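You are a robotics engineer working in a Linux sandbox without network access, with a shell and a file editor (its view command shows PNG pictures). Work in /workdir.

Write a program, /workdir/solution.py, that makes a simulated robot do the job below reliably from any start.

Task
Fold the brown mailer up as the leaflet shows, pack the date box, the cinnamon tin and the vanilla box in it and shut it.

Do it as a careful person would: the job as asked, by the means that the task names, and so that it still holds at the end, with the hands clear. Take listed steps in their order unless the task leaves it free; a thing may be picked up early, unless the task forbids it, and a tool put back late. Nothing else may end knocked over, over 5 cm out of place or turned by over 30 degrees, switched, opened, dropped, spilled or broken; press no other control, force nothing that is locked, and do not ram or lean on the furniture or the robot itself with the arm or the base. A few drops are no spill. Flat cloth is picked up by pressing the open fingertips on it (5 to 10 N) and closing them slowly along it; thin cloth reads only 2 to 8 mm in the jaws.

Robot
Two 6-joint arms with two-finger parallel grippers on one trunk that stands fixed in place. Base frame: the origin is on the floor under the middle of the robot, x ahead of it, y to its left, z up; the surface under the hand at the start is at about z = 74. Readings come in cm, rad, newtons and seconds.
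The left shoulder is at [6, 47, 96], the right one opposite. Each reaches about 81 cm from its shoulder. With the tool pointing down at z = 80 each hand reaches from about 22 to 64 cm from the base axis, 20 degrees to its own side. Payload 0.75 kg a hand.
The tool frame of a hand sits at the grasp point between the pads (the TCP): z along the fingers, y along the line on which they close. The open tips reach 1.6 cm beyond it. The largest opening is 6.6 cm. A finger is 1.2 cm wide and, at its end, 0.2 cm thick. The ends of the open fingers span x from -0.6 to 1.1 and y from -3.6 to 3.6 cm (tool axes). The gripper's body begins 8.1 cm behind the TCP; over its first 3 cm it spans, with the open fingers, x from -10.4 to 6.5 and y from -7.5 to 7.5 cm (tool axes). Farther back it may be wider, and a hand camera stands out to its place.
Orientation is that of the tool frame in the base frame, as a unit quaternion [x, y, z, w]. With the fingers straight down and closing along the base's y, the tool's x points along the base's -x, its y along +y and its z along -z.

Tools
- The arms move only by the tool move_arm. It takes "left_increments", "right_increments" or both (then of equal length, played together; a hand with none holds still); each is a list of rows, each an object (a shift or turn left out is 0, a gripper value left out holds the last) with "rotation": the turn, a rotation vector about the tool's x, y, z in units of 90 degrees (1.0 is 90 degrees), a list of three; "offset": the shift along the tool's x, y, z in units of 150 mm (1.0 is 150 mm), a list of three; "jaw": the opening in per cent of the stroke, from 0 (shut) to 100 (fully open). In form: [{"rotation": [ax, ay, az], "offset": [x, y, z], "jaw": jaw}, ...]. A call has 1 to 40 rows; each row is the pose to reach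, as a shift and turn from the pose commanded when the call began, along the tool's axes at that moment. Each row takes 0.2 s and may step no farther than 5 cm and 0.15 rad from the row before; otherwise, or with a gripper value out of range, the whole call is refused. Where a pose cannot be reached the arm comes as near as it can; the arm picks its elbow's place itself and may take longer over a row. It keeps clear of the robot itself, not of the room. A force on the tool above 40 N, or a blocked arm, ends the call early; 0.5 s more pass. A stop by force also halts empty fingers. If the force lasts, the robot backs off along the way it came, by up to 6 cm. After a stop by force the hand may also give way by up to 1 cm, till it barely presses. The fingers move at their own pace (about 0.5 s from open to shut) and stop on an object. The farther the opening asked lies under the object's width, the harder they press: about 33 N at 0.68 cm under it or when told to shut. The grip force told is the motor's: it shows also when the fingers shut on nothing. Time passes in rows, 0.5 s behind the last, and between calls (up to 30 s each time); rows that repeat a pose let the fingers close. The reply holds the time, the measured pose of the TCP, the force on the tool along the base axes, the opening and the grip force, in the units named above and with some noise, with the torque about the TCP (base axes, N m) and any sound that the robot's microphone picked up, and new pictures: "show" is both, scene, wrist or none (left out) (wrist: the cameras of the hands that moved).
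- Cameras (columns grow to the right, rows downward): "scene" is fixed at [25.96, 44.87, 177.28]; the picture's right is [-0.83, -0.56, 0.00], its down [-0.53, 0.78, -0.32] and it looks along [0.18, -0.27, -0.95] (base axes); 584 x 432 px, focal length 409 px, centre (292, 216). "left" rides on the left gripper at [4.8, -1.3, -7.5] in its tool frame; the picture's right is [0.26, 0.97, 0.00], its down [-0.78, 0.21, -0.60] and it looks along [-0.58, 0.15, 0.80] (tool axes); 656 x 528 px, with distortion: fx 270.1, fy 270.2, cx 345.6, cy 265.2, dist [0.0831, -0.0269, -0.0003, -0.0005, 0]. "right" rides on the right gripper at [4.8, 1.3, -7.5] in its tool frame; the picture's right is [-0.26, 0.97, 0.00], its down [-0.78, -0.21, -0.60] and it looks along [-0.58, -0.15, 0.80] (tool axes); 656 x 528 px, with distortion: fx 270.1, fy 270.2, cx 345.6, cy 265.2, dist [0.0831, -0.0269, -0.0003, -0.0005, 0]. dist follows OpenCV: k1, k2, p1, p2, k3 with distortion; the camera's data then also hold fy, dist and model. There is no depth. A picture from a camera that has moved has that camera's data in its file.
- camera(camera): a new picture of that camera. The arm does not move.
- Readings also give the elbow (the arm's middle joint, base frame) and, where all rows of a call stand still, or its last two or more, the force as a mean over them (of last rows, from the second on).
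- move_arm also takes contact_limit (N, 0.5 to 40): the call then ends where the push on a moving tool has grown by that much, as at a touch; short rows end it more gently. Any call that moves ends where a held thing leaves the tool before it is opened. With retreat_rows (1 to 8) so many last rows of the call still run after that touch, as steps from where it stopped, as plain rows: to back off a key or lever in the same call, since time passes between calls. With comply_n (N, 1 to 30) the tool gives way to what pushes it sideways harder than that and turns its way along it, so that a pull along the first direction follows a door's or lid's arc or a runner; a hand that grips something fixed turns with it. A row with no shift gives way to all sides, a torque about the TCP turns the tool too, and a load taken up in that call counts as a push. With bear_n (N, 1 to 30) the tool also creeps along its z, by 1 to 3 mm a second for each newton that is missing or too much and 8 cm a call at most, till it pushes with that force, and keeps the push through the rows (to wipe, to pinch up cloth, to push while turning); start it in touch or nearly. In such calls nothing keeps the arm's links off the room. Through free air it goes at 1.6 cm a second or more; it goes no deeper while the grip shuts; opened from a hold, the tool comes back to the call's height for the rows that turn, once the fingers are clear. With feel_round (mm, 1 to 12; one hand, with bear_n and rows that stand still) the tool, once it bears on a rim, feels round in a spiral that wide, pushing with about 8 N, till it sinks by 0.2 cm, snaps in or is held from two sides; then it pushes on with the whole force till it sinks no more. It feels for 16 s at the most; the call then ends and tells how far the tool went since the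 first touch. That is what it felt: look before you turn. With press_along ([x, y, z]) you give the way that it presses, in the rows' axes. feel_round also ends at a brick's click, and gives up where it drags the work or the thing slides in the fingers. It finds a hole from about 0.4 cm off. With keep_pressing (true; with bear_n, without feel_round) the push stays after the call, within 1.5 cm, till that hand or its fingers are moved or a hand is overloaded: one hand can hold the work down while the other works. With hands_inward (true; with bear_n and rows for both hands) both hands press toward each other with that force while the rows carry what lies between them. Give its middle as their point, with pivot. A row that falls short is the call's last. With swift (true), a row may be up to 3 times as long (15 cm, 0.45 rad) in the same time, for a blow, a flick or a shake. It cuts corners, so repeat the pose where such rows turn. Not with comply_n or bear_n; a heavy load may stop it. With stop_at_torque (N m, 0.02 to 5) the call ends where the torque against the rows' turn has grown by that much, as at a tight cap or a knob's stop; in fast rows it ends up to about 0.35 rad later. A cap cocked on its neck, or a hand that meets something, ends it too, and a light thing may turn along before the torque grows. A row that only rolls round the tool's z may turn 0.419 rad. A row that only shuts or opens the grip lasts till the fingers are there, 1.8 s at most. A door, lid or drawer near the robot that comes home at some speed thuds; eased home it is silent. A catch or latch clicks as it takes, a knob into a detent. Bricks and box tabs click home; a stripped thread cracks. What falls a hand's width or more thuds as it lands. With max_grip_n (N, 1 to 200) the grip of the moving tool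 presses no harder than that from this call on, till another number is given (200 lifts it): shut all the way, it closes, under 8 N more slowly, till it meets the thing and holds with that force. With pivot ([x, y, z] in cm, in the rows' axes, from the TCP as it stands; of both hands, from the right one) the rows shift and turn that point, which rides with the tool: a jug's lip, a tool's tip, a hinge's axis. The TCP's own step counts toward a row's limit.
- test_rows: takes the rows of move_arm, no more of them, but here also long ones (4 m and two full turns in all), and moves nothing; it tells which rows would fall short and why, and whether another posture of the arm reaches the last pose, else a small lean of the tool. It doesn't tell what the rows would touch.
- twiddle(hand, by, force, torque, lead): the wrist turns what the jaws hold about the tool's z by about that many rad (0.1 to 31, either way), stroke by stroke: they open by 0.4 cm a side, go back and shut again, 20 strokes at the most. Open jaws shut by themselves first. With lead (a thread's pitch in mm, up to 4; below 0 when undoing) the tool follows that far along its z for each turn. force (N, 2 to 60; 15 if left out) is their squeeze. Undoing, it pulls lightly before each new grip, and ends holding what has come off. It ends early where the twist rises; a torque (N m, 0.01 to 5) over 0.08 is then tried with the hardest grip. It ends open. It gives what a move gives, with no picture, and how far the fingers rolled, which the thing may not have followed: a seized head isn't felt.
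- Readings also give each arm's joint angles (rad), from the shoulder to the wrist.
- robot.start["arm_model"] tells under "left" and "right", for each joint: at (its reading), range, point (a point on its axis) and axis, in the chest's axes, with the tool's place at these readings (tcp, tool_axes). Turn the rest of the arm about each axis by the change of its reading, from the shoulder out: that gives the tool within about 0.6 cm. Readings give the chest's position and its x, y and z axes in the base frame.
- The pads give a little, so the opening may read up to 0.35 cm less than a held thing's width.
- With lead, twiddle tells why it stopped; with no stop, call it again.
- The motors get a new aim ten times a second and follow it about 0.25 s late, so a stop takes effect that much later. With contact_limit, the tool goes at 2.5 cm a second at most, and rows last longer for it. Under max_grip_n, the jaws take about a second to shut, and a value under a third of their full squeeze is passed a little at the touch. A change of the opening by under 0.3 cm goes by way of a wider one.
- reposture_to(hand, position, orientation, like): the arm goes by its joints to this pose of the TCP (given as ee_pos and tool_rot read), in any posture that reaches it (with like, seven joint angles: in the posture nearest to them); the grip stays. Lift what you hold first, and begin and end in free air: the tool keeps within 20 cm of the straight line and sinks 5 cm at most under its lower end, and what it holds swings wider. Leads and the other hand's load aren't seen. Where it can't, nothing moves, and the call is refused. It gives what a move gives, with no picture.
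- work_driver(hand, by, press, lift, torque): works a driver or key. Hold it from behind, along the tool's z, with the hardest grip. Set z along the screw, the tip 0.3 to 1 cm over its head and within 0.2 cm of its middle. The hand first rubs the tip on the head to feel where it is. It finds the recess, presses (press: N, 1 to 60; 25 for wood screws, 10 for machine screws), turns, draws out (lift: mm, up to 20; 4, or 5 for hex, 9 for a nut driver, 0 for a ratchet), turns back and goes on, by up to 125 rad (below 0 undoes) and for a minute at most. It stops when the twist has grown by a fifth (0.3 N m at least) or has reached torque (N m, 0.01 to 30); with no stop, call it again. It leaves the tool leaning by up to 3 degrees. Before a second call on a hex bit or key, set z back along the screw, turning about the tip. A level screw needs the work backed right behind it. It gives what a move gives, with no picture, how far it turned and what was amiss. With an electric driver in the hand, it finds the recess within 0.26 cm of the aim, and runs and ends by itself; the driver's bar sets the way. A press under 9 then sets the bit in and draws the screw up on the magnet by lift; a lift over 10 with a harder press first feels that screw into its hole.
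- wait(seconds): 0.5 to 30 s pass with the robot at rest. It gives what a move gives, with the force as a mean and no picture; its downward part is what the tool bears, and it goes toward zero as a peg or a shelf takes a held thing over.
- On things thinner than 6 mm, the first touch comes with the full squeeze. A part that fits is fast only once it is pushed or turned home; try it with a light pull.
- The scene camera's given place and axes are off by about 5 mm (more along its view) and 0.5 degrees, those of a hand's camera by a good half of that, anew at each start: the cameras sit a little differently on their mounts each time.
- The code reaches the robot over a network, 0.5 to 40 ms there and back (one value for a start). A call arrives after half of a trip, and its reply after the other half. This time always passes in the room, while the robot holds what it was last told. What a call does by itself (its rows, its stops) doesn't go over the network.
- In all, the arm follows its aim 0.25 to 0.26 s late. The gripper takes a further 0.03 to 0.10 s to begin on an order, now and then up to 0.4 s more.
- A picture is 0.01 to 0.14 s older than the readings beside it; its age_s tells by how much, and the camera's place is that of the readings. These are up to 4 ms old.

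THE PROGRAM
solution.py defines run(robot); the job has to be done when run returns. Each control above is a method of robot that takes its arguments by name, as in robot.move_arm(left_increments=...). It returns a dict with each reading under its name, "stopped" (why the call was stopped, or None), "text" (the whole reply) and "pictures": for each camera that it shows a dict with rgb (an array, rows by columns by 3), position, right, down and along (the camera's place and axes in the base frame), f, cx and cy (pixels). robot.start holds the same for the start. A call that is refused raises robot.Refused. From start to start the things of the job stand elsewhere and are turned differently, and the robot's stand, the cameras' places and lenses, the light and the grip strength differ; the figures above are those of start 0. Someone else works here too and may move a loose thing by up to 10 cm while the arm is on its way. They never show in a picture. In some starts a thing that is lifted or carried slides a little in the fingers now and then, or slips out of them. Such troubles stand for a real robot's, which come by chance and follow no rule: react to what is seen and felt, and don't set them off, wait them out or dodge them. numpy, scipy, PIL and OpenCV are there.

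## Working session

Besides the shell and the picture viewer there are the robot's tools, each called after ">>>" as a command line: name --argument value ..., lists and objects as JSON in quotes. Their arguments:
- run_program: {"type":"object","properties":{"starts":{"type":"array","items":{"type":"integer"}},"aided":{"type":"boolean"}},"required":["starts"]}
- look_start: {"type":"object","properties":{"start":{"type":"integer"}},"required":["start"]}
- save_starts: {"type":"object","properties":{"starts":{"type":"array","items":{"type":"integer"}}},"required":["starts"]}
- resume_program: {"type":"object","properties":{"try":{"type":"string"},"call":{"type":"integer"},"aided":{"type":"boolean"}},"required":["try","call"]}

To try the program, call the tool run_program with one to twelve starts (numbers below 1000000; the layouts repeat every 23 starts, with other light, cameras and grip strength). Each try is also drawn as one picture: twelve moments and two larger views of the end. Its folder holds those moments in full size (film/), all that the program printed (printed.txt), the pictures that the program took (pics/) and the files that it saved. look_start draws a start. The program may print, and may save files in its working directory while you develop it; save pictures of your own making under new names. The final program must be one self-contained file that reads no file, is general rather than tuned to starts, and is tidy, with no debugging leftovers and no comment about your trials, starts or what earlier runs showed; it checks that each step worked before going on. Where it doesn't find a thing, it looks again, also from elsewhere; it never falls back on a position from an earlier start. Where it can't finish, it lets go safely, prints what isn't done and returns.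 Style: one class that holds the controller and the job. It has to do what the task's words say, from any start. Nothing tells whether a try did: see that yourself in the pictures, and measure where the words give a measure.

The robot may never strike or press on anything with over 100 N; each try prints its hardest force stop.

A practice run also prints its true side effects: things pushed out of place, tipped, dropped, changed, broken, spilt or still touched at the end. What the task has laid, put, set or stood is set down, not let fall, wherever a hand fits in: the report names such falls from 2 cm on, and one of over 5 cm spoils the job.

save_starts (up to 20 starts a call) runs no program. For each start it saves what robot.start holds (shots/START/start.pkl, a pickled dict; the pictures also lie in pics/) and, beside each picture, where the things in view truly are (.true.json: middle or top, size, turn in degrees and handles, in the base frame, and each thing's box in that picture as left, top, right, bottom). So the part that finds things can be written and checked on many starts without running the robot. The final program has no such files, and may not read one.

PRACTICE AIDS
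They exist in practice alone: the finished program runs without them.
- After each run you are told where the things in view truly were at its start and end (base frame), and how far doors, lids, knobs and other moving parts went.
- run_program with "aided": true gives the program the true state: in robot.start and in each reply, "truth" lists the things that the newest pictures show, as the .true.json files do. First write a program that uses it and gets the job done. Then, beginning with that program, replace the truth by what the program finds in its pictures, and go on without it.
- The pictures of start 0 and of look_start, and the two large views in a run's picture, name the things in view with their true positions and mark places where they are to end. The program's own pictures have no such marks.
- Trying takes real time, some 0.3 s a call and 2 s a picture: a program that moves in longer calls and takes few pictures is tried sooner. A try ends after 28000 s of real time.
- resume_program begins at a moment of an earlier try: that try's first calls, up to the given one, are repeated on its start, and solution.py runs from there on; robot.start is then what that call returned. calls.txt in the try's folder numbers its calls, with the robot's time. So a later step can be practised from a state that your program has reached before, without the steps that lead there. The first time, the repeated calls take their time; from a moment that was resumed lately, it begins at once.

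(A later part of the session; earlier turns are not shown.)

```bash
cd /workdir && wc -l src/*.py && cp -r src src_ctx17a && cat src/p7_job.py
```

```text
   261 src/p0_head.py
   187 src/p1_arm.py
   148 src/p2_see.py
   205 src/p3_way.py
   213 src/p4_track.py
   165 src/p5_fold.py
   183 src/p6_work.py
   606 src/p7_job.py
     4 src/p9_run.py
  1972 total

    # --------------------------------------------------------------------------- taking hold, letting go

    def begin(self, hand, plans, margin=0.8, things=None):
        """Goes to the start of the first plan that the arm can follow, and returns its further steps."""
        for plan in self.vetted(hand, plans, things, margin):
            self.move(hand, jaw=plan["steps"][0][1])
            self.travel(hand, plan["chain"][0])
            self.confirm()
            return plan["steps"][1:]
        raise RuntimeError(f"the {hand} hand cannot get to its work")

    def confirm(self):
        """Makes sure that a mailer which no hand holds still stands where it was seen."""
        if not self.held:
            seen = self.fit_mailer(self.look("scene"))["box"]
            require(apart(seen, self.box) < 1.1, "the mailer has been moved")

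    def grip(self, hand, name):
        """Checks that a panel is between the shut fingers."""
        self.held[hand] = name
        require(self.reply[f"{hand}_width"] > 0.08, f"the {name} is not in the {hand} hand")

    def pinch(self, hand, name, plans, margin=0.8, things=None):
        """Pinches a panel by the first plan that the arm can follow, and returns the plan's further steps."""
        steps = self.begin(hand, plans, margin, things)
        self.follow(hand, steps[:2], step=1.5)
        self.follow(hand, steps[2:3], hold=4)
        self.grip(hand, name)
        return steps[3:]

    def withdraw(self, hand):
        """Draws the fingers straight back, or up where the arm cannot go so far."""
        for back, rise in ((7, 0), (6, 2), (5, 0), (4, 4), (2, 6), (0, 6)):
            goal = shift(rise * UP) @ self.aimed(hand) @ shift((0, 0, -back))
            if self.leeway(self.track(hand, self.aim[hand], [goal], 1.5)[1:]) > -0.03:
                self.move(hand, goal, step=1.5)
                return

    def let_go(self, hand, opening=4):
        """Opens a pinch, draws the fingers off and takes the hand aside."""
        self.move(hand)
        self.move(hand, jaw=opening, hold=1)
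        self.held.pop(hand, None)
        self.withdraw(hand)
        self.park(hand)

    def sites(self, station, folds, usable):
        """Places at a station or beside it where the mailer has room and is usable, the nearest first. Those where
        it may also slip a little come before the others."""
        def fits(spot, room):
            with self.imagining(dict(folds, box=on_table(*spot[:2], np.radians(spot[2])))):
                return self.card_gap({}) > room and usable()

        for (room, slips), aside in itertools.product(((2.0, SLIPS), (1.3, SLIPS[:1])), ASIDE):
            x, y, heading = spot = np.add(station, aside)
            if all(fits(spot + slip, room) for slip in slips):
                yield on_table(x, y, np.radians(heading))

    def routes(self, station, folds={}, usable=lambda: True):
        """Clear ways for the mailer to slide to a station while creases go to these angles."""
        start, least = footing(self.box), min(self.card_gap({}) - 0.2, 1.0)
        for site in itertools.islice(self.sites(station, folds, usable), 12):
            way = footing(site) - start
            way[2] = (way[2] + np.pi) % (2 * np.pi) - np.pi
            for spin, bow in itertools.product((way[2], way[2] - np.sign(way[2]) * 2 * np.pi), BOWS):
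                parts = np.linspace(0, 1, int(max(np.linalg.norm(way[:2]) / 3, abs(spin) / 0.15, 7 * bool(folds))) + 2)[1:]
                states = [{"box": on_table(*start + part * np.r_[way[:2], spin] + abs(np.sin(np.pi * part)) ** 0.6 * np.r_[bow, 0]),
                           **{name: np.interp(part, (0, 1), (self.folds[name], angle)) for name, angle in folds.items()}}
                          for part in parts]
                if abs(spin) < 4 and all(self.card_gap(state) > least for state in states):
                    yield states

    def carry(self, hand, station, **terms):
        """Slides the mailer to a station by the panel that a hand holds."""
        name = self.held[hand]
        plans = ({"steps": self.holding_steps(hand, name, states), "from": self.aim[hand], "avoid": [],
                  "touch": [name, "floor", "lid", "flap"]} for states in self.routes(station, **terms))
        plan = next(self.vetted(hand, plans, margin=0.3), None)
        require(plan, "the mailer has no clear way")
        self.follow(hand, plan["steps"], step=1.5, hold=1)
        self.grip(hand, name)
        self.stands[station] = self.box

    def stands_at(self, station, within=2.0):
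        return station in self.stands and apart(self.box, self.stands[station]) < within

    def fetch(self, station, plan_work):
        """Drags the mailer toward a station until there is a plan for some work on it, and returns that plan."""
        for _ in range(4):
            work = plan_work()
            if work:
                return work
            routes = itertools.islice(self.routes(station, usable=plan_work), 3)
            plan = next(self.vetted("left", (plan for states in routes for plan in self.drag_plans(states))), None)
            require(plan, "the mailer cannot be dragged")
            self.touch_down("left", plan, 10)
            down = self.push["left"]
            self.follow("left", [(frame, jaw, dict(state, push=down)) for frame, jaw, state in plan["steps"][3:]], step=0.8, hold=2)
            self.lift_off("left")
            self.park("left")
            self.observe()
        raise RuntimeError("the mailer is out of reach")

    def hold_front(self, hand):
        """Pinches the front wall and holds it upright, with the mailer pressed on the table."""
        spots, headings = ([(-4, -11), (0, -11)], (60, 50, 70)) if hand == "right" else ([(0, -11), (3, -11)], (90, 110, 70))
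        if hand not in self.held:
            self.pinch(hand, "front", self.pinch_plans("front", spots, headings))
        self.follow(hand, self.holding_steps(hand, "front", [{"front": 90.5, "push": -13 * UP}]), step=0.5, hold=1)
        self.observe()

    def hold_wall(self):
        """Has the left hand take the finished left wall. If it cannot, the right hand first turns the mailer."""
        def reachable():
            return self.feasible("left", self.wall_plans("left"), 0)

        if not reachable():
            self.hold_front("right")
            self.carry("right", FIRST_SIDE, usable=reachable)
            self.hold_front("right")
        self.pinch("left", "left outer", self.wall_plans("left"), -0.5)

    def bring_to(self, station, within=2.0):
        """Has the left hand take a mailer with a finished side to a station, unless it stands there."""
        if not self.stands_at(station, within):
            if "right" in self.locked:
                self.hold_front("left")
            else:
                self.hold_wall()
            if "right" in self.held:
                self.let_go("right")
            self.carry("left", station)
            self.let_go("left")
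            self.observe(*(name for name in ("front", "back", "right front ear", "right back ear") if not self.fixed(name)))

    # ------------------------------------------------------------------------- the back and front walls

    def creasing_states(self):
        """The states through which the back wall is raised and creased, if the mailer has a clear way."""
        with self.imagining({EAR: 45}):
            route = next(self.routes(CREASING, {"back": 90, EAR: 0}), None)
        return route and route + [dict(route[-1], **self.creased(angle)) for angle in (120, 150, CREASE)]

    def plan_lifting(self):
        """Plans for holding the blank down and for ploughing its ear up, if all that follows is within reach."""
        states = self.creasing_states()
        scooping = states and self.scoop_plan(states)
        return scooping and (self.plan_ear(scooping) if self.lies_flat("back") else (None, None))

    def scoop_ear(self):
        """Gets the left back ear off the table and between the left fingers."""
        holding, plough = self.fetch(LIFTING if self.lies_flat("back") else ROCKING, self.plan_lifting)
        if holding:
            self.touch_down("right", holding, 26)
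            self.held["right"] = "floor"
            self.observe()
            for _ in range(3):
                if self.folds[EAR] < RAISED_EAR:
                    self.folds[EAR] = max(self.folds[EAR], self.plough("left", plough, 18))
                    self.note("left", "ploughed %.0f" % self.folds[EAR])
            self.observe()
        steps = self.begin("left", self.ear_plans(self.creasing_states() or ()), 0.5, self.clutter)
        self.follow("left", steps[:1], step=1.5)
        self.follow("left", steps[1:4], step=0.8)
        self.follow("left", steps[4:], step=0.7, hold=2)
        if holding:
            self.lift_off("right")
            del self.held["right"]
            self.park("right")
        if self.reply["left_width"] < 0.08:
            self.folds[EAR] = 0
        self.grip("left", EAR)

    def ear_pinch(self, spot, headings):
        """A plan for pinching the left ear of a back wall that stands."""
        return self.feasible("left", self.pinch_plans(EAR, [spot], headings, rolls=[-90]), 0.3)

    def crease_back(self):
        """Folds the back wall nearly on to the floor, so that it springs back to upright."""
        if self.folds["back"] < 55:
            self.scoop_ear()
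        else:
            self.pinch("left", EAR, [self.fetch(ROCKING, lambda: self.ear_pinch((-12.1, 11.1), (-33, -40)))], 0.3)
        self.carry("left", CREASING, folds={"back": 90, EAR: min(self.folds[EAR] + 12, 0)})
        self.observe("back", aloft=True)
        flat = on_table(*footing(self.box))
        states = [dict(self.creased(angle), box=flat) for angle in (*range(90, 151, 10), 158, 164, 170, CREASE)]
        for state in states:
            force = np.interp(state["back"], (90, CREASE), (5, 15))
            state["push"] = force * (self.panel("back", state)[:3, 2] if state["back"] > 125 else -UP)
            state[EAR] = np.interp(state["back"], (100, 150), (self.folds[EAR], -55))
        steps = self.holding_steps("left", EAR, states)
        self.follow("left", steps[:1], step=0.8)
        ramp = self.begin("right", self.ramp_plans())
        self.move("right", ramp[0][0], step=1.5, hold=1)
        self.follow("left", steps[1:8], step=0.8)
        for step in steps[8:]:
            if self.felt("left")[2] < 27:
                self.follow("left", [step], step=0.8, hold=1)
        self.bear("left", 33)
        self.note("left", "creased %.0f" % self.folds["back"])
        self.robot.wait(seconds=14)
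        self.follow("left", [(frame, jaw, dict(state, push=-3 * UP)) for frame, jaw, state in steps[7::-1]], step=1, hold=1)
        self.withdraw("right")
        self.park("right")
        self.grip("left", EAR)
        self.folds["right back ear"] = -40
        self.observe("back", aloft=True)
        self.carry("left", ROCKING, folds={EAR: -7}, usable=self.plan_rocking)
        self.let_go("left")
        self.folds[EAR] = -14
        self.observe("back", EAR, "right back ear", "left wing")
        require(self.folds["back"] > 78, "the back wall is not up")

    def plan_rocking(self):
        """A plan for pinching the ear clear of the wing, if the right hand could get at the front wall once the
        mailer is rocked back by it. The mailer swings round a little as it rises."""
        swung = self.box @ turn(UP, 7, (-12, 6.15, 0))
        with self.imagining({"box": rocked(swung, 44), "back": 74, "right back ear": -15}):
            fit = self.card_gap({}) > 0 and self.feasible("right", self.front_plans(), 0.6)
        return fit and self.ear_pinch((-12.2, 10.3), (-25, -20, -30))

    def rock_back(self):
        """Takes the mailer by its ear, in a grip that keeps clear of the wing, and rocks it back so that its front
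        rises. The ear is turned in first, or it would catch behind the side flap."""
        if self.folds["back"] < 60:
            self.crease_back()
        self.pinch("left", EAR, [self.fetch(ROCKING, self.plan_rocking)], 0.3)
        self.follow("left", self.holding_steps("left", EAR, [{EAR: 9}]), step=0.5, hold=1)
        self.observe(aloft=True)
        flat = on_table(*footing(self.box))
        states = [{"box": rocked(flat, angle), EAR: np.interp(angle, (0, 55), (9, 33))} for angle in range(11, 67, 11)]
        self.follow("left", self.holding_steps("left", EAR, states), step=1.5, hold=1)
        self.assume({"box": rocked(self.box, -19), "back": self.folds["back"] - 19, "right back ear": -15})
        self.observe("back", aloft=True)
        require(self.box[2, 1] < -0.45, "the mailer's front does not rise")

    def settling(self, front):
        """The states through which a mailer that is rocked back comes to lie flat, with its front wall at an angle."""
        flat = on_table(*place(self.box, (0, 6.15, 0))[:2], footing(self.box)[2]) @ shift((0, -6.15, 0))
        boxes = between(self.box, flat, 99, max(np.arccos(min(self.box[2, 2], 1)), 0.01) / 5.99) + [flat] * 5
        return [{"front": angle, "box": box} for angle, box in zip(np.linspace(self.folds["front"], front, 7)[1:], boxes)]

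    def front_plans(self):
        """Ways to pinch the front wall by its right end, and to stand it up on a mailer that lies flat."""
        return self.pinch_plans("front", [(8.2, -10.9)], (135, 125, 145), self.settling(91), STROKE)

    def raise_front(self):
        """Has the right hand stand the front wall up and hold it."""
        if self.folds["front"] < 30 or abs(self.folds[EAR]) < 30 and not self.feasible("right", self.front_plans(), 0.4):
            self.rock_back()
        else:
            self.fetch(ROCKING, lambda: self.feasible("right", self.front_plans(), 0.4))
        steps = self.pinch("right", "front", self.front_plans(), 0.4, self.clutter)
        if "left" in self.held:
            self.let_go("left")
            self.folds[EAR] = 5
        self.follow("right", steps, step=1.5, hold=1)
        self.observe("back", EAR, "right back ear")

    # ------------------------------------------------------------------------------------ the side walls

    def fold_ear(self, side, wall):
        """Creases an ear so far that it springs back to a right angle."""
        ear = f"{side} {wall} ear"
        steps = self.begin("left", self.ear_push_plans(side, wall), -0.4)
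        self.follow("left", steps, step=1.2, hold=1)
        self.robot.wait(seconds=12)
        self.follow("left", [(frame, jaw, {ear: state[ear]}) for frame, jaw, state in steps[-2:3:-1]], step=1.5)
        self.withdraw("left")
        self.park("left")
        self.folds[ear] = 90
        self.observe(ear, f"{side} wing")
        require(self.folds[ear] > 75, f"the {ear} is not in")
< truncated lines 287-338 >
...f.assume({**dict(zip(creases, (90, 80, 100))), f"{side} front ear": 90, f"{side} back ear": 90})
        self.locked.append(side)
        self.assume({wall: 90 for wall in ("front", "back") if self.fixed(wall)})

    def right_back(self):
        """Pushes the back wall up till its ear lies low enough for the inner wall to come down over it. It is left
        a little short of upright, or the wing would be in the rising side's way."""
        for frame, *_ in self.begin("left", self.righting_plans(), 0):
            if self.folds["back"] < UPRIGHT - 0.7:
                self.move("left", frame, step=0.8, hold=1)
                self.observe("back")
        self.withdraw("left")
        self.park("left")
        self.observe("back")
        require(self.folds["back"] > UPRIGHT - 4, "the back wall is not upright")

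    def can_lock(self, side):
        """Whether the left hand can get at all that is left to do on a side, where the mailer stands."""
        with self.imagining({}):
            for wall in ("back", "front"):
                ear = f"{side} {wall} ear"
                if self.folds[ear] < 75 and not self.feasible("left", self.ear_push_plans(side, wall), 0):
                    return False
                self.assume({ear: 90})
            if self.folds[f"{side} outer"] < 25:
                with self.imagining({"box": rocked(self.box, 11), "front": 82}):
                    if not self.feasible("left", self.flap_plans(side), 0.3):
                        return False
                self.assume({f"{side} outer": 42})
            return (self.feasible("left", self.roll_plans(side), -0.5)
                    and (side == "right" or self.feasible("left", self.righting_plans(), 0.2)))

    def lock_side(self, side):
        """Makes a side wall, while the right hand holds the front wall upright."""
        if side == "right":
            self.bring_to(SECOND_SIDE)
        elif "right" not in self.held:
            self.raise_front()
        self.hold_front("right")
        station = FIRST_SIDE if side == "left" else SECOND_SIDE
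        if not (self.stands_at(station) and self.can_lock(side)):
            self.carry("right", station, usable=lambda: self.can_lock(side))
            self.hold_front("right")
        for wall in ("back", "front"):
            if self.folds[f"{side} {wall} ear"] < 75:
                self.fold_ear(side, wall)
        if self.folds[f"{side} outer"] < 25:
            self.raise_flap(side)
        if side == "left" and self.folds["back"] < UPRIGHT - 2:
            self.right_back()
        self.roll_side(side)

    # -------------------------------------------------------------------------------------- the wings

    def fold_wing(self, side):
        """Creases a wing so far that it springs back to a right angle, while the other hand holds the mailer."""
        hand, wing, inward, toward = OTHER[side], f"{side} wing", 90 + 90 * SIDE[side], -SIDE[side]
        self.bring_to(SECOND_SIDE)
        self.hold_front(side)
        self.observe(wing)
        states = [{wing: angle, "lid": lid} for angle, lid in zip(np.linspace(self.folds[wing], 148, 9),
                                                                 (0, 10, 14, 14, 14, 12, 8, 4, 0))]
        facings = [((inward - 10 * toward, 65, roll), (inward + 30 * toward, 65, roll)) for roll in (0, 180, 90, -90)]
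        steps = self.begin(hand, self.push_plans(wing, (14.3 * SIDE[side], 20.7), states, facings, 3.0), 0.5)
        self.follow(hand, steps, step=1.2, hold=1)
        self.robot.wait(seconds=12)
        self.follow(hand, [(frame, jaw, {wing: state[wing]}) for frame, jaw, state in steps[-2:3:-1]], step=1.5)
        self.withdraw(hand)
        self.park(hand)
        self.assume({wing: 90, "lid": 0})
        self.observe(wing)
        require(self.folds[wing] > 78, f"the {wing} is not folded in")
        if side == "right":
            self.let_go(side)
            self.observe()

    # ------------------------------------------------------------------------------------------ packing

    def take(self, name):
        """Takes a good from where it lies, and lifts it."""
        self.find_goods()
        require(name in self.goods, f"the {name} is not to be seen")
        spot, others = self.goods[name], self.arm_points("left", self.aim["left"], STROKE)
        plan = next(self.vetted("right", self.taking_plans(name), np.vstack(others), 0.1), None)
        require(plan, f"the {name} is out of reach")
        self.move("right", jaw=plan["steps"][0][1])
        self.travel("right", plan["chain"][0])
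        seen = self.fit_good(name, spot, (0.6, 0.6, 0, 0, 0, 0.08))
        require(seen is not None, f"the {name} has been moved")
        error = seen @ np.linalg.inv(spot)
        self.note("right", f"take {name} seen {(np.linalg.inv(spot) @ seen)[:2, 3]}")
        require(np.abs(place(error, place(spot, good_points(name))) - place(spot, good_points(name))).max() < 1.5, f"the {name} has been moved")
        high, low, taking = (error @ frame for frame in plan["path"])
        self.move("right", low)
        self.move("right", taking, step=0.8, hold=1)
        self.move("right", jaw=0, hold=4)
        self.load = {"name": name, "in hand": plan["in hand"], "from": plan["chain"][0], "back": taking}
        self.note("right", "gripped")
        require(abs(self.reply["right_width"] - GOODS[name][1] + 0.1) < 0.4, f"the {name} is not in the hand")
        self.move("right", low, high, step=1.8, hold=1)

    def put_back(self):
        """Sets the good that the right hand holds down where it was taken."""
        if self.reply["right_width"] > 1:
            if self.here("right")[2, 3] > self.load["back"][2, 3] + 1 or np.linalg.norm((self.here("right") - self.load["back"])[:2, 3]) > 2:
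                self.move("right", shift(max(TABLE + 13 - self.here("right")[2, 3], 0) * UP) @ self.aimed("right"), step=1.5)
                self.travel("right", self.load["from"])
            self.move("right", shift(0.2 * UP) @ self.load["back"], step=1.2, hold=1)
            self.move("right", jaw=STROKE, hold=2)
        self.load = None

    def pack(self, name):
        """Takes a good and sets it down in the mailer."""
        self.bring_to(PACKING)
        self.take(name)
        steps = self.begin_setting(name)
        self.move("right", steps[1][0], step=1.8, hold=1)
        seen = self.fit_good(name, self.here("right") @ self.load["in hand"], (0.6, 0.1, 0.2, 0, 0.08, 0.02))
        require(seen is not None and self.reply["right_width"] > 1, f"the {name} has left the hand")
        slid = (np.linalg.inv(self.here("right") @ self.load["in hand"]) @ seen)[0, 3]
        self.note("right", f"slid {slid:.2f}")
        if abs(slid) > 0.3:
            self.load["in hand"] = self.load["in hand"] @ shift((slid, 0, 0))
            steps = self.begin_setting(name, self.aim["right"])
        self.move("right", steps[1][0], steps[2][0], step=1.2, hold=1)
        self.move("right", steps[3][0], step=0.4, hold=1)
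        self.note("right", "down")
        spot = self.here("right") @ self.load["in hand"]
        require(spot[2, 3] < (steps[3][0] @ self.load["in hand"])[2, 3] + 1.2, f"the {name} does not go in")
        self.move("right", jaw=steps[3][1], hold=2)
        self.load = None
        self.follow("right", steps[2:0:-1], step=1.5, hold=1)
        self.check_packed(name, spot)
        self.follow("right", steps[:1])
        self.park("right")
        self.observe()

    def begin_setting(self, name, start=None):
        plans = self.setting_plans(name, self.load["in hand"])
        if start is None:
            plan = next(self.vetted("right", plans, margin=0.1), None)
            require(plan, f"the {name} cannot be set down")
            self.travel("right", plan["chain"][0])
        else:
            plan = next(self.vetted("right", (dict(plan, steps=plan["steps"], **{"from": self.track("right", start, [plan["steps"][0][0]])[-1]}) for plan in plans), margin=-0.2), None)
            require(plan, f"the {name} has slid too far")
        return plan["steps"]

    def check_packed(self, name, spot):
        """Looks from above whether a good lies in the mailer, about where it was let go."""
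        level = shift((CARD + sum(GOODS[other][2] for other in self.packed)) * UP) @ on_table(*footing(spot))
        seen = self.fit_good(name, level, (1, 1, 0, 0, 0, 0.15))
        require(seen is not None, f"the {name} is not in the mailer")
        self.note("right", f"packed at {footing(np.linalg.inv(self.box) @ seen)}")
        self.packed.append(name)

    # ------------------------------------------------------------------------------------------ the lid

    def crease_flap(self):
        """Bends the tuck flap over, so far that it springs back half of the way and stays springy."""
        states = [{"flap": angle, "lid": 0.1 * angle} for angle in np.linspace(self.folds["flap"], 86, 11)[1:]]
        steps = self.pinch("left", "flap", self.pinch_plans("flap", [(-6.4, 29.8)], (-35, -25, -15), states, 4.0), 0.2)
        self.follow("left", steps, step=1.2, hold=1)
        self.robot.wait(seconds=10)
        self.follow("left", steps[-2:4:-1], step=1.5)
        self.let_go("left", 3)
        self.assume({"flap": 48, "lid": 0})
        self.observe_lid()
        require(self.folds["flap"] > 30, "the tuck flap is not creased")

    def tuck_flap(self):
        """The right hand guides the flap in behind the front wall while the left one pushes the lid down.
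        Returns the left hand's further steps."""
        if self.folds["flap"] < 35 and self.folds["lid"] < 20:
            self.crease_flap()
        states = self.closing_states()
        lid = self.begin("left", self.lid_plans(states[4:]), 0.3)
        self.follow("left", [lid[0], (*lid[1][:2], states[0])], step=0.8)
        flap = self.begin("right", self.tuck_plans(states[:14]), 0.1)
        self.follow("right", flap[:2], step=1.0, hold=1)
        self.follow("right", flap[2:6], step=0.8, hold=1)
        self.follow_all({"left": lid[2:11], "right": flap[6:]}, step=0.6, hold=1)
        self.note("left", "tucked")
        self.note("right", "tucked")
        require(np.linalg.norm(self.felt("left")) < 16, "the tuck flap has met the front wall")
        self.withdraw("right")
        with self.imagining({}):
            self.observe_lid()
            require(self.folds["lid"] + self.folds["flap"] > 145, "the tuck flap has sprung out before the front wall")
        return lid[11:]

    def shut_lid(self):
        """Tucks the flap in, unless it is in, and presses the lid home."""
        if self.folds["lid"] < 12:
            self.bring_to(PACKING, 4)
        if self.folds["lid"] > 68 and self.folds["flap"] > 85:
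            steps = self.begin("left", self.lid_plans([{"lid": angle} for angle in (self.folds["lid"], 90)]), 0.3)
        else:
            steps = self.tuck_flap()
        self.follow("left", steps, step=0.6, hold=1)
        self.move("left", push=-10 * UP, hold=2)
        self.robot.wait(seconds=8)
        self.move("left")
        self.withdraw("left")
        for hand in HANDS:
            self.park(hand)
        self.observe_lid()
        require(self.folds["lid"] > 85, "the lid is not shut")

    # ------------------------------------------------------------------------------------------ the job

    def stages(self):
        """The parts of the job in their order, each with what it is to bring about."""
        return [("the blank found", self.calibrate), ("the back wall up", self.crease_back),
                *((f"the {side} wall locked", functools.partial(self.lock_side, side)) for side in HANDS),
                *((f"the {side} wing folded", functools.partial(self.fold_wing, side)) for side in HANDS[::-1]),
                *((f"the {name} packed", functools.partial(self.pack, name)) for name in GOODS),
                ("the lid shut", self.shut_lid)]

    def release(self, keep_front=False):
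        """Sets down what is carried and takes the hands aside; the right one may keep its hold on the front wall."""
        self.held = {hand: name for hand, name in self.held.items() if 0.08 < self.reply[f"{hand}_width"] < 1.5}
        if self.load:
            self.put_back()
        for hand in HANDS if "right" in self.held else HANDS[::-1]:
            if list(self.held) == [hand] and self.box[2, 2] < 0.995:
                states = self.settling(91 if self.held[hand] == "front" else self.folds["front"])
                with contextlib.suppress(RuntimeError):
                    self.follow(hand, self.holding_steps(hand, self.held[hand], states), step=1.5, hold=1)
            if not (keep_front and hand == "right" and self.held.get(hand) == "front"):
                self.held.pop(hand, None)
                width = self.reply[f"{hand}_width"]
                with contextlib.suppress(RuntimeError):
                    self.move(hand, jaw=np.clip(width + 1.5, 3, STROKE) if width > 0.08 else 0, hold=1)
                    self.withdraw(hand)
                self.park(hand)

    def recover(self):
        """Gets ready for another attempt, and looks how things stand. Flat creases are hard to measure, so they count
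        as unchanged unless they have clearly moved."""
        self.release(keep_front=True)
        if len(self.clutter):
            flat = {name: angle for name, angle in self.folds.items() if abs(angle) < 12}
            rolled = [side for side in HANDS if f"{side} top" in self.worked and side not in self.locked]
            for side in rolled:
                self.observe_side(side)
            known = [f"{side} {name}" for side in rolled for name in SIDE_PANELS if name != "wing"]
            self.observe(*(name for name in PANELS if name in self.worked and name not in known and not self.fixed(name)))
            self.assume({name: angle for name, angle in flat.items() if abs(self.folds[name]) < 20})
            if "flap" in self.worked:
                self.observe_lid()
            if not self.held:
                self.find_goods()

    @staticmethod
    def report(goal, trouble):
        print(f"Trouble in getting {goal}: {trouble}")

    def achieve(self, goal, stage):
        """Works at a stage until it has come off, and tells whether it has."""
        for attempt in range(ATTEMPTS):
            try:
                if attempt:
                    self.recover()
                stage()
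                return True
            except (RuntimeError, self.robot.Refused) as trouble:
                self.report(goal, trouble)
        return False

    def job(self):
        stages = self.stages()
        while stages and self.achieve(*stages[0]):
            del stages[0]
        if stages:
            with contextlib.suppress(RuntimeError, self.robot.Refused):
                self.release()
            print("Not done:", ", ".join(goal for goal, _ in stages))
        else:
            print("The mailer is folded, packed and shut.")
```

```bash
cd /workdir && cat src/p0_head.py
```

```text
"""Folds a roll-end mailer from its flat blank, packs three goods in it and shuts it.

Lengths are in cm and poses are 4 x 4 matrices. The mailer's frame lies on the table under the middle of
its floor: u runs to its right, v toward its lid.
"""
import contextlib
import functools
import itertools
import re

import cv2
import numpy as np
from scipy.ndimage import map_coordinates
from scipy.optimize import least_squares
from scipy.spatial import ConvexHull, cKDTree
from scipy.spatial.distance import cdist
from scipy.spatial.transform import Rotation

HANDS = ("left", "right")
SIDE = {"left": -1, "right": 1}
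OTHER = {"left": "right", "right": "left"}
TABLE = 74.0
STAND_FRONT, STAND_BOTTOM, STAND_TOP = 17.7, 77.1, 83.5
UP = np.array([0.0, 0.0, 1.0])

# The arm: links, joint ranges, stiffness (N m per rad) and friction (rad); sag and further friction
# grow with the lever (cm) that the hand's weight has on a joint.
UPPER_ARM, FOREARM, HAND_LENGTH = np.array([5.956, 0.0, 30.0]), 30.0, 19.97
LOW = np.array([-3.0, -1.77, 0.35, -3.0, -1.79, -3.0])
HIGH = np.array([3.0, 1.19, 3.05, 3.0, 2.15, 3.0])
STIFFNESS = np.array([70.0, 240.0, 240.0, 60.0, 110.0, 50.0])
FRICTION = np.radians([0.22, 0.12, 0.26, 0.15, 0.08, 0.25])
SAG_PER_LEVER, FRICTION_PER_LEVER = np.radians(0.021), np.radians(0.008)
STROKE = 6.6
CREASE, UPRIGHT, ROLL_AT = 176, 86, -1.5
EAR, RAISED_EAR = "left back ear", 8
ATTEMPTS = 6
TIP = np.array([0.4, 0.0, 1.6])

# The outline of the open fingers' ends as the left hand's camera sees it, in the plane of the tips.
FINGER_OUTLINES = ([(-1.37, -3.78), (-0.12, -3.33), (0.92, -3.33), (0.59, -4.28)],
                   [(0.59, 4.53), (0.89, 3.28), (-0.12, 3.28), (-1.44, 4.16)])

# The goods in the order of stacking, with their sizes.
GOODS = {"date box": (10.5, 5.0, 1.7), "cinnamon tin": (8.0, 4.5, 1.6), "vanilla box": (15.0, 3.0, 1.6)}
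BOARD, BASKET = 1.6, 6.5

# Where the mailer stands (x, y, heading) for each part of the work.
LIFTING, CREASING, ROCKING = (35, 25, -68), (41, 26.5, -109), (35.5, 23, -100)
FIRST_SIDE, SECOND_SIDE, PACKING = (38.5, 23, -96), (35, 18, 64), (33, 11, -5)
PRESS_SPOTS = {"right outer": (14, 0), "left outer": (-14, 0), "right inner": (21, 0), "left inner": (-21, 0),
               "floor": (0, -2), "front": (0, -9), "lid": (0, 20)}
ASIDE = sorted(itertools.product((0, 2, -2, 4), (0, 1, -1.5, 2, 3, -3, 4, -4.5, 5, 6, 7.5), (0, -6, 6)),
               key=lambda aside: np.linalg.norm(aside * np.array([1.5, 1, 0.4])))
SLIPS = ((0, 0, 0), (0.7, 1.2, -4), (0.3, 1.2, 4))
BOWS = ((0, 0), (3, 0), (0, 4), (5, 5), (-4, 4), (0, 9), (8, 0), (6, 10))

# The blank: the right half of its outline, and its panels as parent, crease point, outward way and shape.
CARD = 0.3
HALF_OUTLINE = [(1.3, -13.45), (10, -13.45), (10.1, -13.3), (13.4, -13.15), (15.75, -11.7), (15.75, -6.65),
                (15.5, -6.45), (15.5, -6.15), (17.63, -6.15), (17.63, -5.85), (25.5, -5.55), (25.5, 5.55),
                (17.63, 5.85), (17.63, 6.15), (15.5, 6.15), (15.5, 6.45), (15.75, 6.65), (15.75, 11.7),
                (13.4, 13.15), (10, 13.35), (9.3, 13.6), (10.5, 13.9), (12, 14.8), (14, 16.7), (15.65, 18.9),
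                (15.65, 22.5), (9.3, 24.8), (9.3, 25.39), (8.8, 25.39), (8.8, 30.4), (8.3, 31.65), (7, 32.2),
                (0, 32.2)]
PANELS = {
    "floor": (None, (0, 0), (1, 0), [(-10.32, -6.15), (10.32, -6.15), (10.32, 6.15), (-10.32, 6.15)]),
    "front": ("floor", (0, -6.15), (0, -1), [(-10, -13.45), (10, -13.45), (10, -6.15), (-10, -6.15)]),
    "back": ("floor", (0, 6.15), (0, 1), [(-10, 6.15), (10, 6.15), (10, 13.48), (-10, 13.48)]),
    "lid": ("back", (0, 13.48), (0, 1), [(-9.3, 13.48), (9.3, 13.48), (9.3, 25.39), (-9.3, 25.39)]),
    "flap": ("lid", (0, 25.39), (0, 1), [(-8.8, 25.39), (8.8, 25.39), (8.8, 30.4), (8.3, 31.65), (7, 32.2),
                                         (-7, 32.2), (-8.3, 31.65), (-8.8, 30.4)]),
}
SIDE_PANELS = {
    "front ear": ("front", 10.0, [(10, -13.3), (13.4, -13.15), (15.75, -11.7), (15.75, -6.5), (10, -6.45)]),
    "back ear": ("back", 10.0, [(10, 6.45), (15.75, 6.5), (15.75, 11.7), (13.4, 13.15), (10, 13.3)]),
    "outer": ("floor", 10.32, [(10.32, -6.15), (17.63, -6.15), (17.63, 6.15), (10.32, 6.15)]),
    "top": ("outer", 17.63, [(17.63, -5.85), (18.31, -5.85), (18.31, 5.85), (17.63, 5.85)]),
    "inner": ("top", 18.31, [(18.31, -5.85), (25.5, -5.55), (25.5, 5.55), (18.31, 5.85)]),
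    "wing": ("lid", 9.17, [(9.17, 13.6), (10.5, 13.9), (12, 14.8), (14, 16.7), (15.65, 18.9), (15.65, 22.5),
                           (9.17, 24.8)]),
}
PANELS.update({
    f"{side} {name}": (f"{side} {parent}" if parent in SIDE_PANELS else parent, (sign * crease, 0), (sign, 0),
                       [(sign * u, v) for u, v in shape[::sign]])
    for side, sign in SIDE.items() for name, (parent, crease, shape) in SIDE_PANELS.items()})


def require(condition, otherwise):
    if not condition:
        raise RuntimeError(otherwise)


def unit(vector):
    vector = np.asarray(vector, float)
    return vector / np.linalg.norm(vector, axis=-1, keepdims=True)


def pose(rotation=np.eye(3), position=(0, 0, 0)):
    matrix = np.eye(4)
    matrix[:3, :3], matrix[:3, 3] = rotation, position
    return matrix


def turn(axis, degrees, point=(0, 0, 0)):
    """The turn about an axis through a point."""
    rotation = cv2.Rodrigues(unit(axis) * np.radians(degrees))[0]
    return pose(rotation, point - rotation @ point)


def shift(vector):
    return pose(position=vector)


def nudge(six):
    """The pose given by three shifts and a rotation vector."""
    return pose(cv2.Rodrigues(np.array(six[3:], float))[0], six[:3])


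def on_table(x, y, yaw):
    return nudge(np.array([x, y, TABLE, 0, 0, yaw]))


def footing(frame):
    """The x, y and heading (rad) of a pose."""
    return np.array([*frame[:2, 3], np.arctan2(frame[1, 0], frame[0, 0])])


def place(frame, points):
    return np.asarray(points, float) @ frame[:3, :3].T + frame[:3, 3]


def rocked(box, angle):
    """The mailer's pose when it is rocked back about its back crease."""
    return box @ turn((1, 0, 0), -angle, (0, 6.15, 0))


def tool(point, heading, tilt, roll=0.0, tip=TIP):
    """The tool pose with `tip` at `point`: the fingers point `tilt` degrees from straight down toward
    `heading`; without roll they close level, and the camera is on the side that the hand leans to."""
    frame = turn(UP, heading) @ turn((0, 1, 0), 180 - tilt) @ turn(UP, roll)
    return shift(point) @ frame @ shift(-np.asarray(tip))


def between(start, end, step=2.5, angle=0.1):
    """Evenly spaced poses after `start` up to `end`."""
    spin = Rotation.from_matrix(start[:3, :3].T @ end[:3, :3]).as_rotvec()
    way = end[:3, 3] - start[:3, 3]
    count = int(max(np.linalg.norm(way) / step, np.linalg.norm(spin) / angle)) + 1
    return [pose(start[:3, :3] @ Rotation.from_rotvec(spin * part).as_matrix(), start[:3, 3] + way * part)
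            for part in np.arange(1, count + 1) / count]


def about_z(angle):
    cos, sin = np.cos(angle), np.sin(angle)
    return np.array([[cos, -sin, 0], [sin, cos, 0], [0, 0, 1]])


def about_y(angle):
    cos, sin = np.cos(angle), np.sin(angle)
    return np.array([[cos, 0, sin], [0, 1, 0], [-sin, 0, cos]])


def along_edges(corners, step, shortest=1.0):
    """Points along a counter-clockwise line of corners, with the outward normals there."""
    points, normals = [], []
    for a, b in zip(np.array(corners[:-1], float), np.array(corners[1:], float)):
        length = np.linalg.norm(b - a)
        if length >= shortest:
            count = max(round(length / step), 1)
            points += [a + (b - a) * (k + 1) / (count + 1) for k in range(count)]
            normals += [np.array([b[1] - a[1], a[0] - b[0]]) / length] * count
    return np.c_[points, np.zeros(len(points))], np.c_[normals, np.zeros(len(points))]


@functools.lru_cache(4096)
def hinge(crease, way, degrees):
    return turn((way[1], -way[0], 0), degrees, (*crease, CARD / 2))


def crease_range(name):
    """The angles between which a crease may come to stand."""
    return (-60, 135) if name.endswith(("ear", "wing")) else (-9, 115)


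def side_creases(side):
    return [f"{side} {name}" for name in ("outer", "top", "inner")]


def panel_frames(folds):
    """Where each panel of the flat blank goes when the creases stand at these angles (degrees)."""
    frames = {None: np.eye(4)}
    for name, (parent, crease, way, _) in PANELS.items():
        frames[name] = frames[parent] @ hinge(crease, way, folds.get(name, 0.0))
    return frames


def scatter(shape, step=1.3):
    """Points on the rim and all over the face of a flat panel."""
    rim = along_edges(shape + shape[:1], step, 0.1)[0][:, :2]
    grid = np.mgrid[-27:27:step, -15:33:step].reshape(2, -1).T
    face = [point for point in grid if cv2.pointPolygonTest(np.float32(shape), tuple(point), False) > 0]
    points = np.vstack([shape, rim, *face])
    return np.c_[points, np.full(len(points), CARD / 2)]


PANEL_CORNERS = {name: np.c_[panel[3], np.full(len(panel[3]), CARD / 2)] for name, panel in PANELS.items()}
PANEL_POINTS = {name: scatter(panel[3]) for name, panel in PANELS.items()}
PANEL_RIMS = {name: ConvexHull(panel[3]).equations for name, panel in PANELS.items()}


def apart(first, second):
    """How far the floor's corners lie apart between two poses of the mailer."""
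    return np.linalg.norm(place(first - second, PANEL_CORNERS["floor"]), axis=1).max()


def over_panel(name, points, margin=0.0):
    """Which points of the blank's drawing lie over a panel."""
    return (points[..., :2] @ PANEL_RIMS[name][:, :2].T + PANEL_RIMS[name][:, 2]).max(-1) < margin


def solid(near, far, slices=4):
    """A tapered box between two rectangles (z, x from, x to, y from, y to): points in it, and its planes."""
    points = np.array([(x, y, z) for z, x0, x1, y0, y1 in np.linspace(near, far, slices)
                       for x in np.linspace(x0, x1, 3) for y in np.linspace(y0, y1, 3)])
    return points, np.unique(ConvexHull(points).equations.round(6), axis=0)


# One half of the hand in the tool's frame: a finger (from its pad), the rail, two cameras and the motor.
FINGER, FINE_FINGER = (solid((1.6, -0.12, 0.92, 0, 0.15), (-8.1, -2.2, 2.6, 0, 4.2), slices) for slices in (4, 50))
PALM = [solid((-8.1, -2, 2, -1, 7.5), (-10.5, -2, 2, -1, 7.5)),
        solid((-7, 3.5, 6.5, -1, 3), (-10, 1, 6.5, -1, 3)),
        solid((-9, -10.4, -4.5, -1, 2.5), (-14.5, -10.4, -1, -1, 2.5)),
        solid((-10.5, -3.3, 3.3, -1, 3.3), (-23, -3.5, 3.5, -1, 3.5))]
ARM_RADIUS, BODY_RADIUS = 4.5, 11.5
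NOTHING = np.zeros((0, 4))


def balls(points, radius=0.0):
    return np.c_[points, np.full(len(points), radius)]


def good_points(name):
    """Points on a good's foot and top."""
    return np.mgrid[-0.5:0.5:7j, -0.5:0.5:3j, 0:2].reshape(3, -1).T * GOODS[name]


def project(view, points):
    """Pixels of points in a view: a picture with its camera's pose under "pose"."""
    local = (np.asarray(points, float) - view["pose"][:3, 3]) @ view["pose"][:3, :3]
    x, y = np.moveaxis(local[..., :2] / np.maximum(local[..., 2:], 1e-3), -1, 0)
    k1, k2 = view.get("dist", (0, 0))[:2]
    square = np.minimum(x * x + y * y, 3.0)
    scale = 1 + k1 * square + k2 * square ** 2
    return np.stack([view["f"] * x * scale + view["cx"], view.get("fy", view["f"]) * y * scale + view["cy"]], -1)


def sample(image, pixels, order=1):
    return map_coordinates(image, [pixels[..., 1], pixels[..., 0]], order=order, output=np.float32)
```

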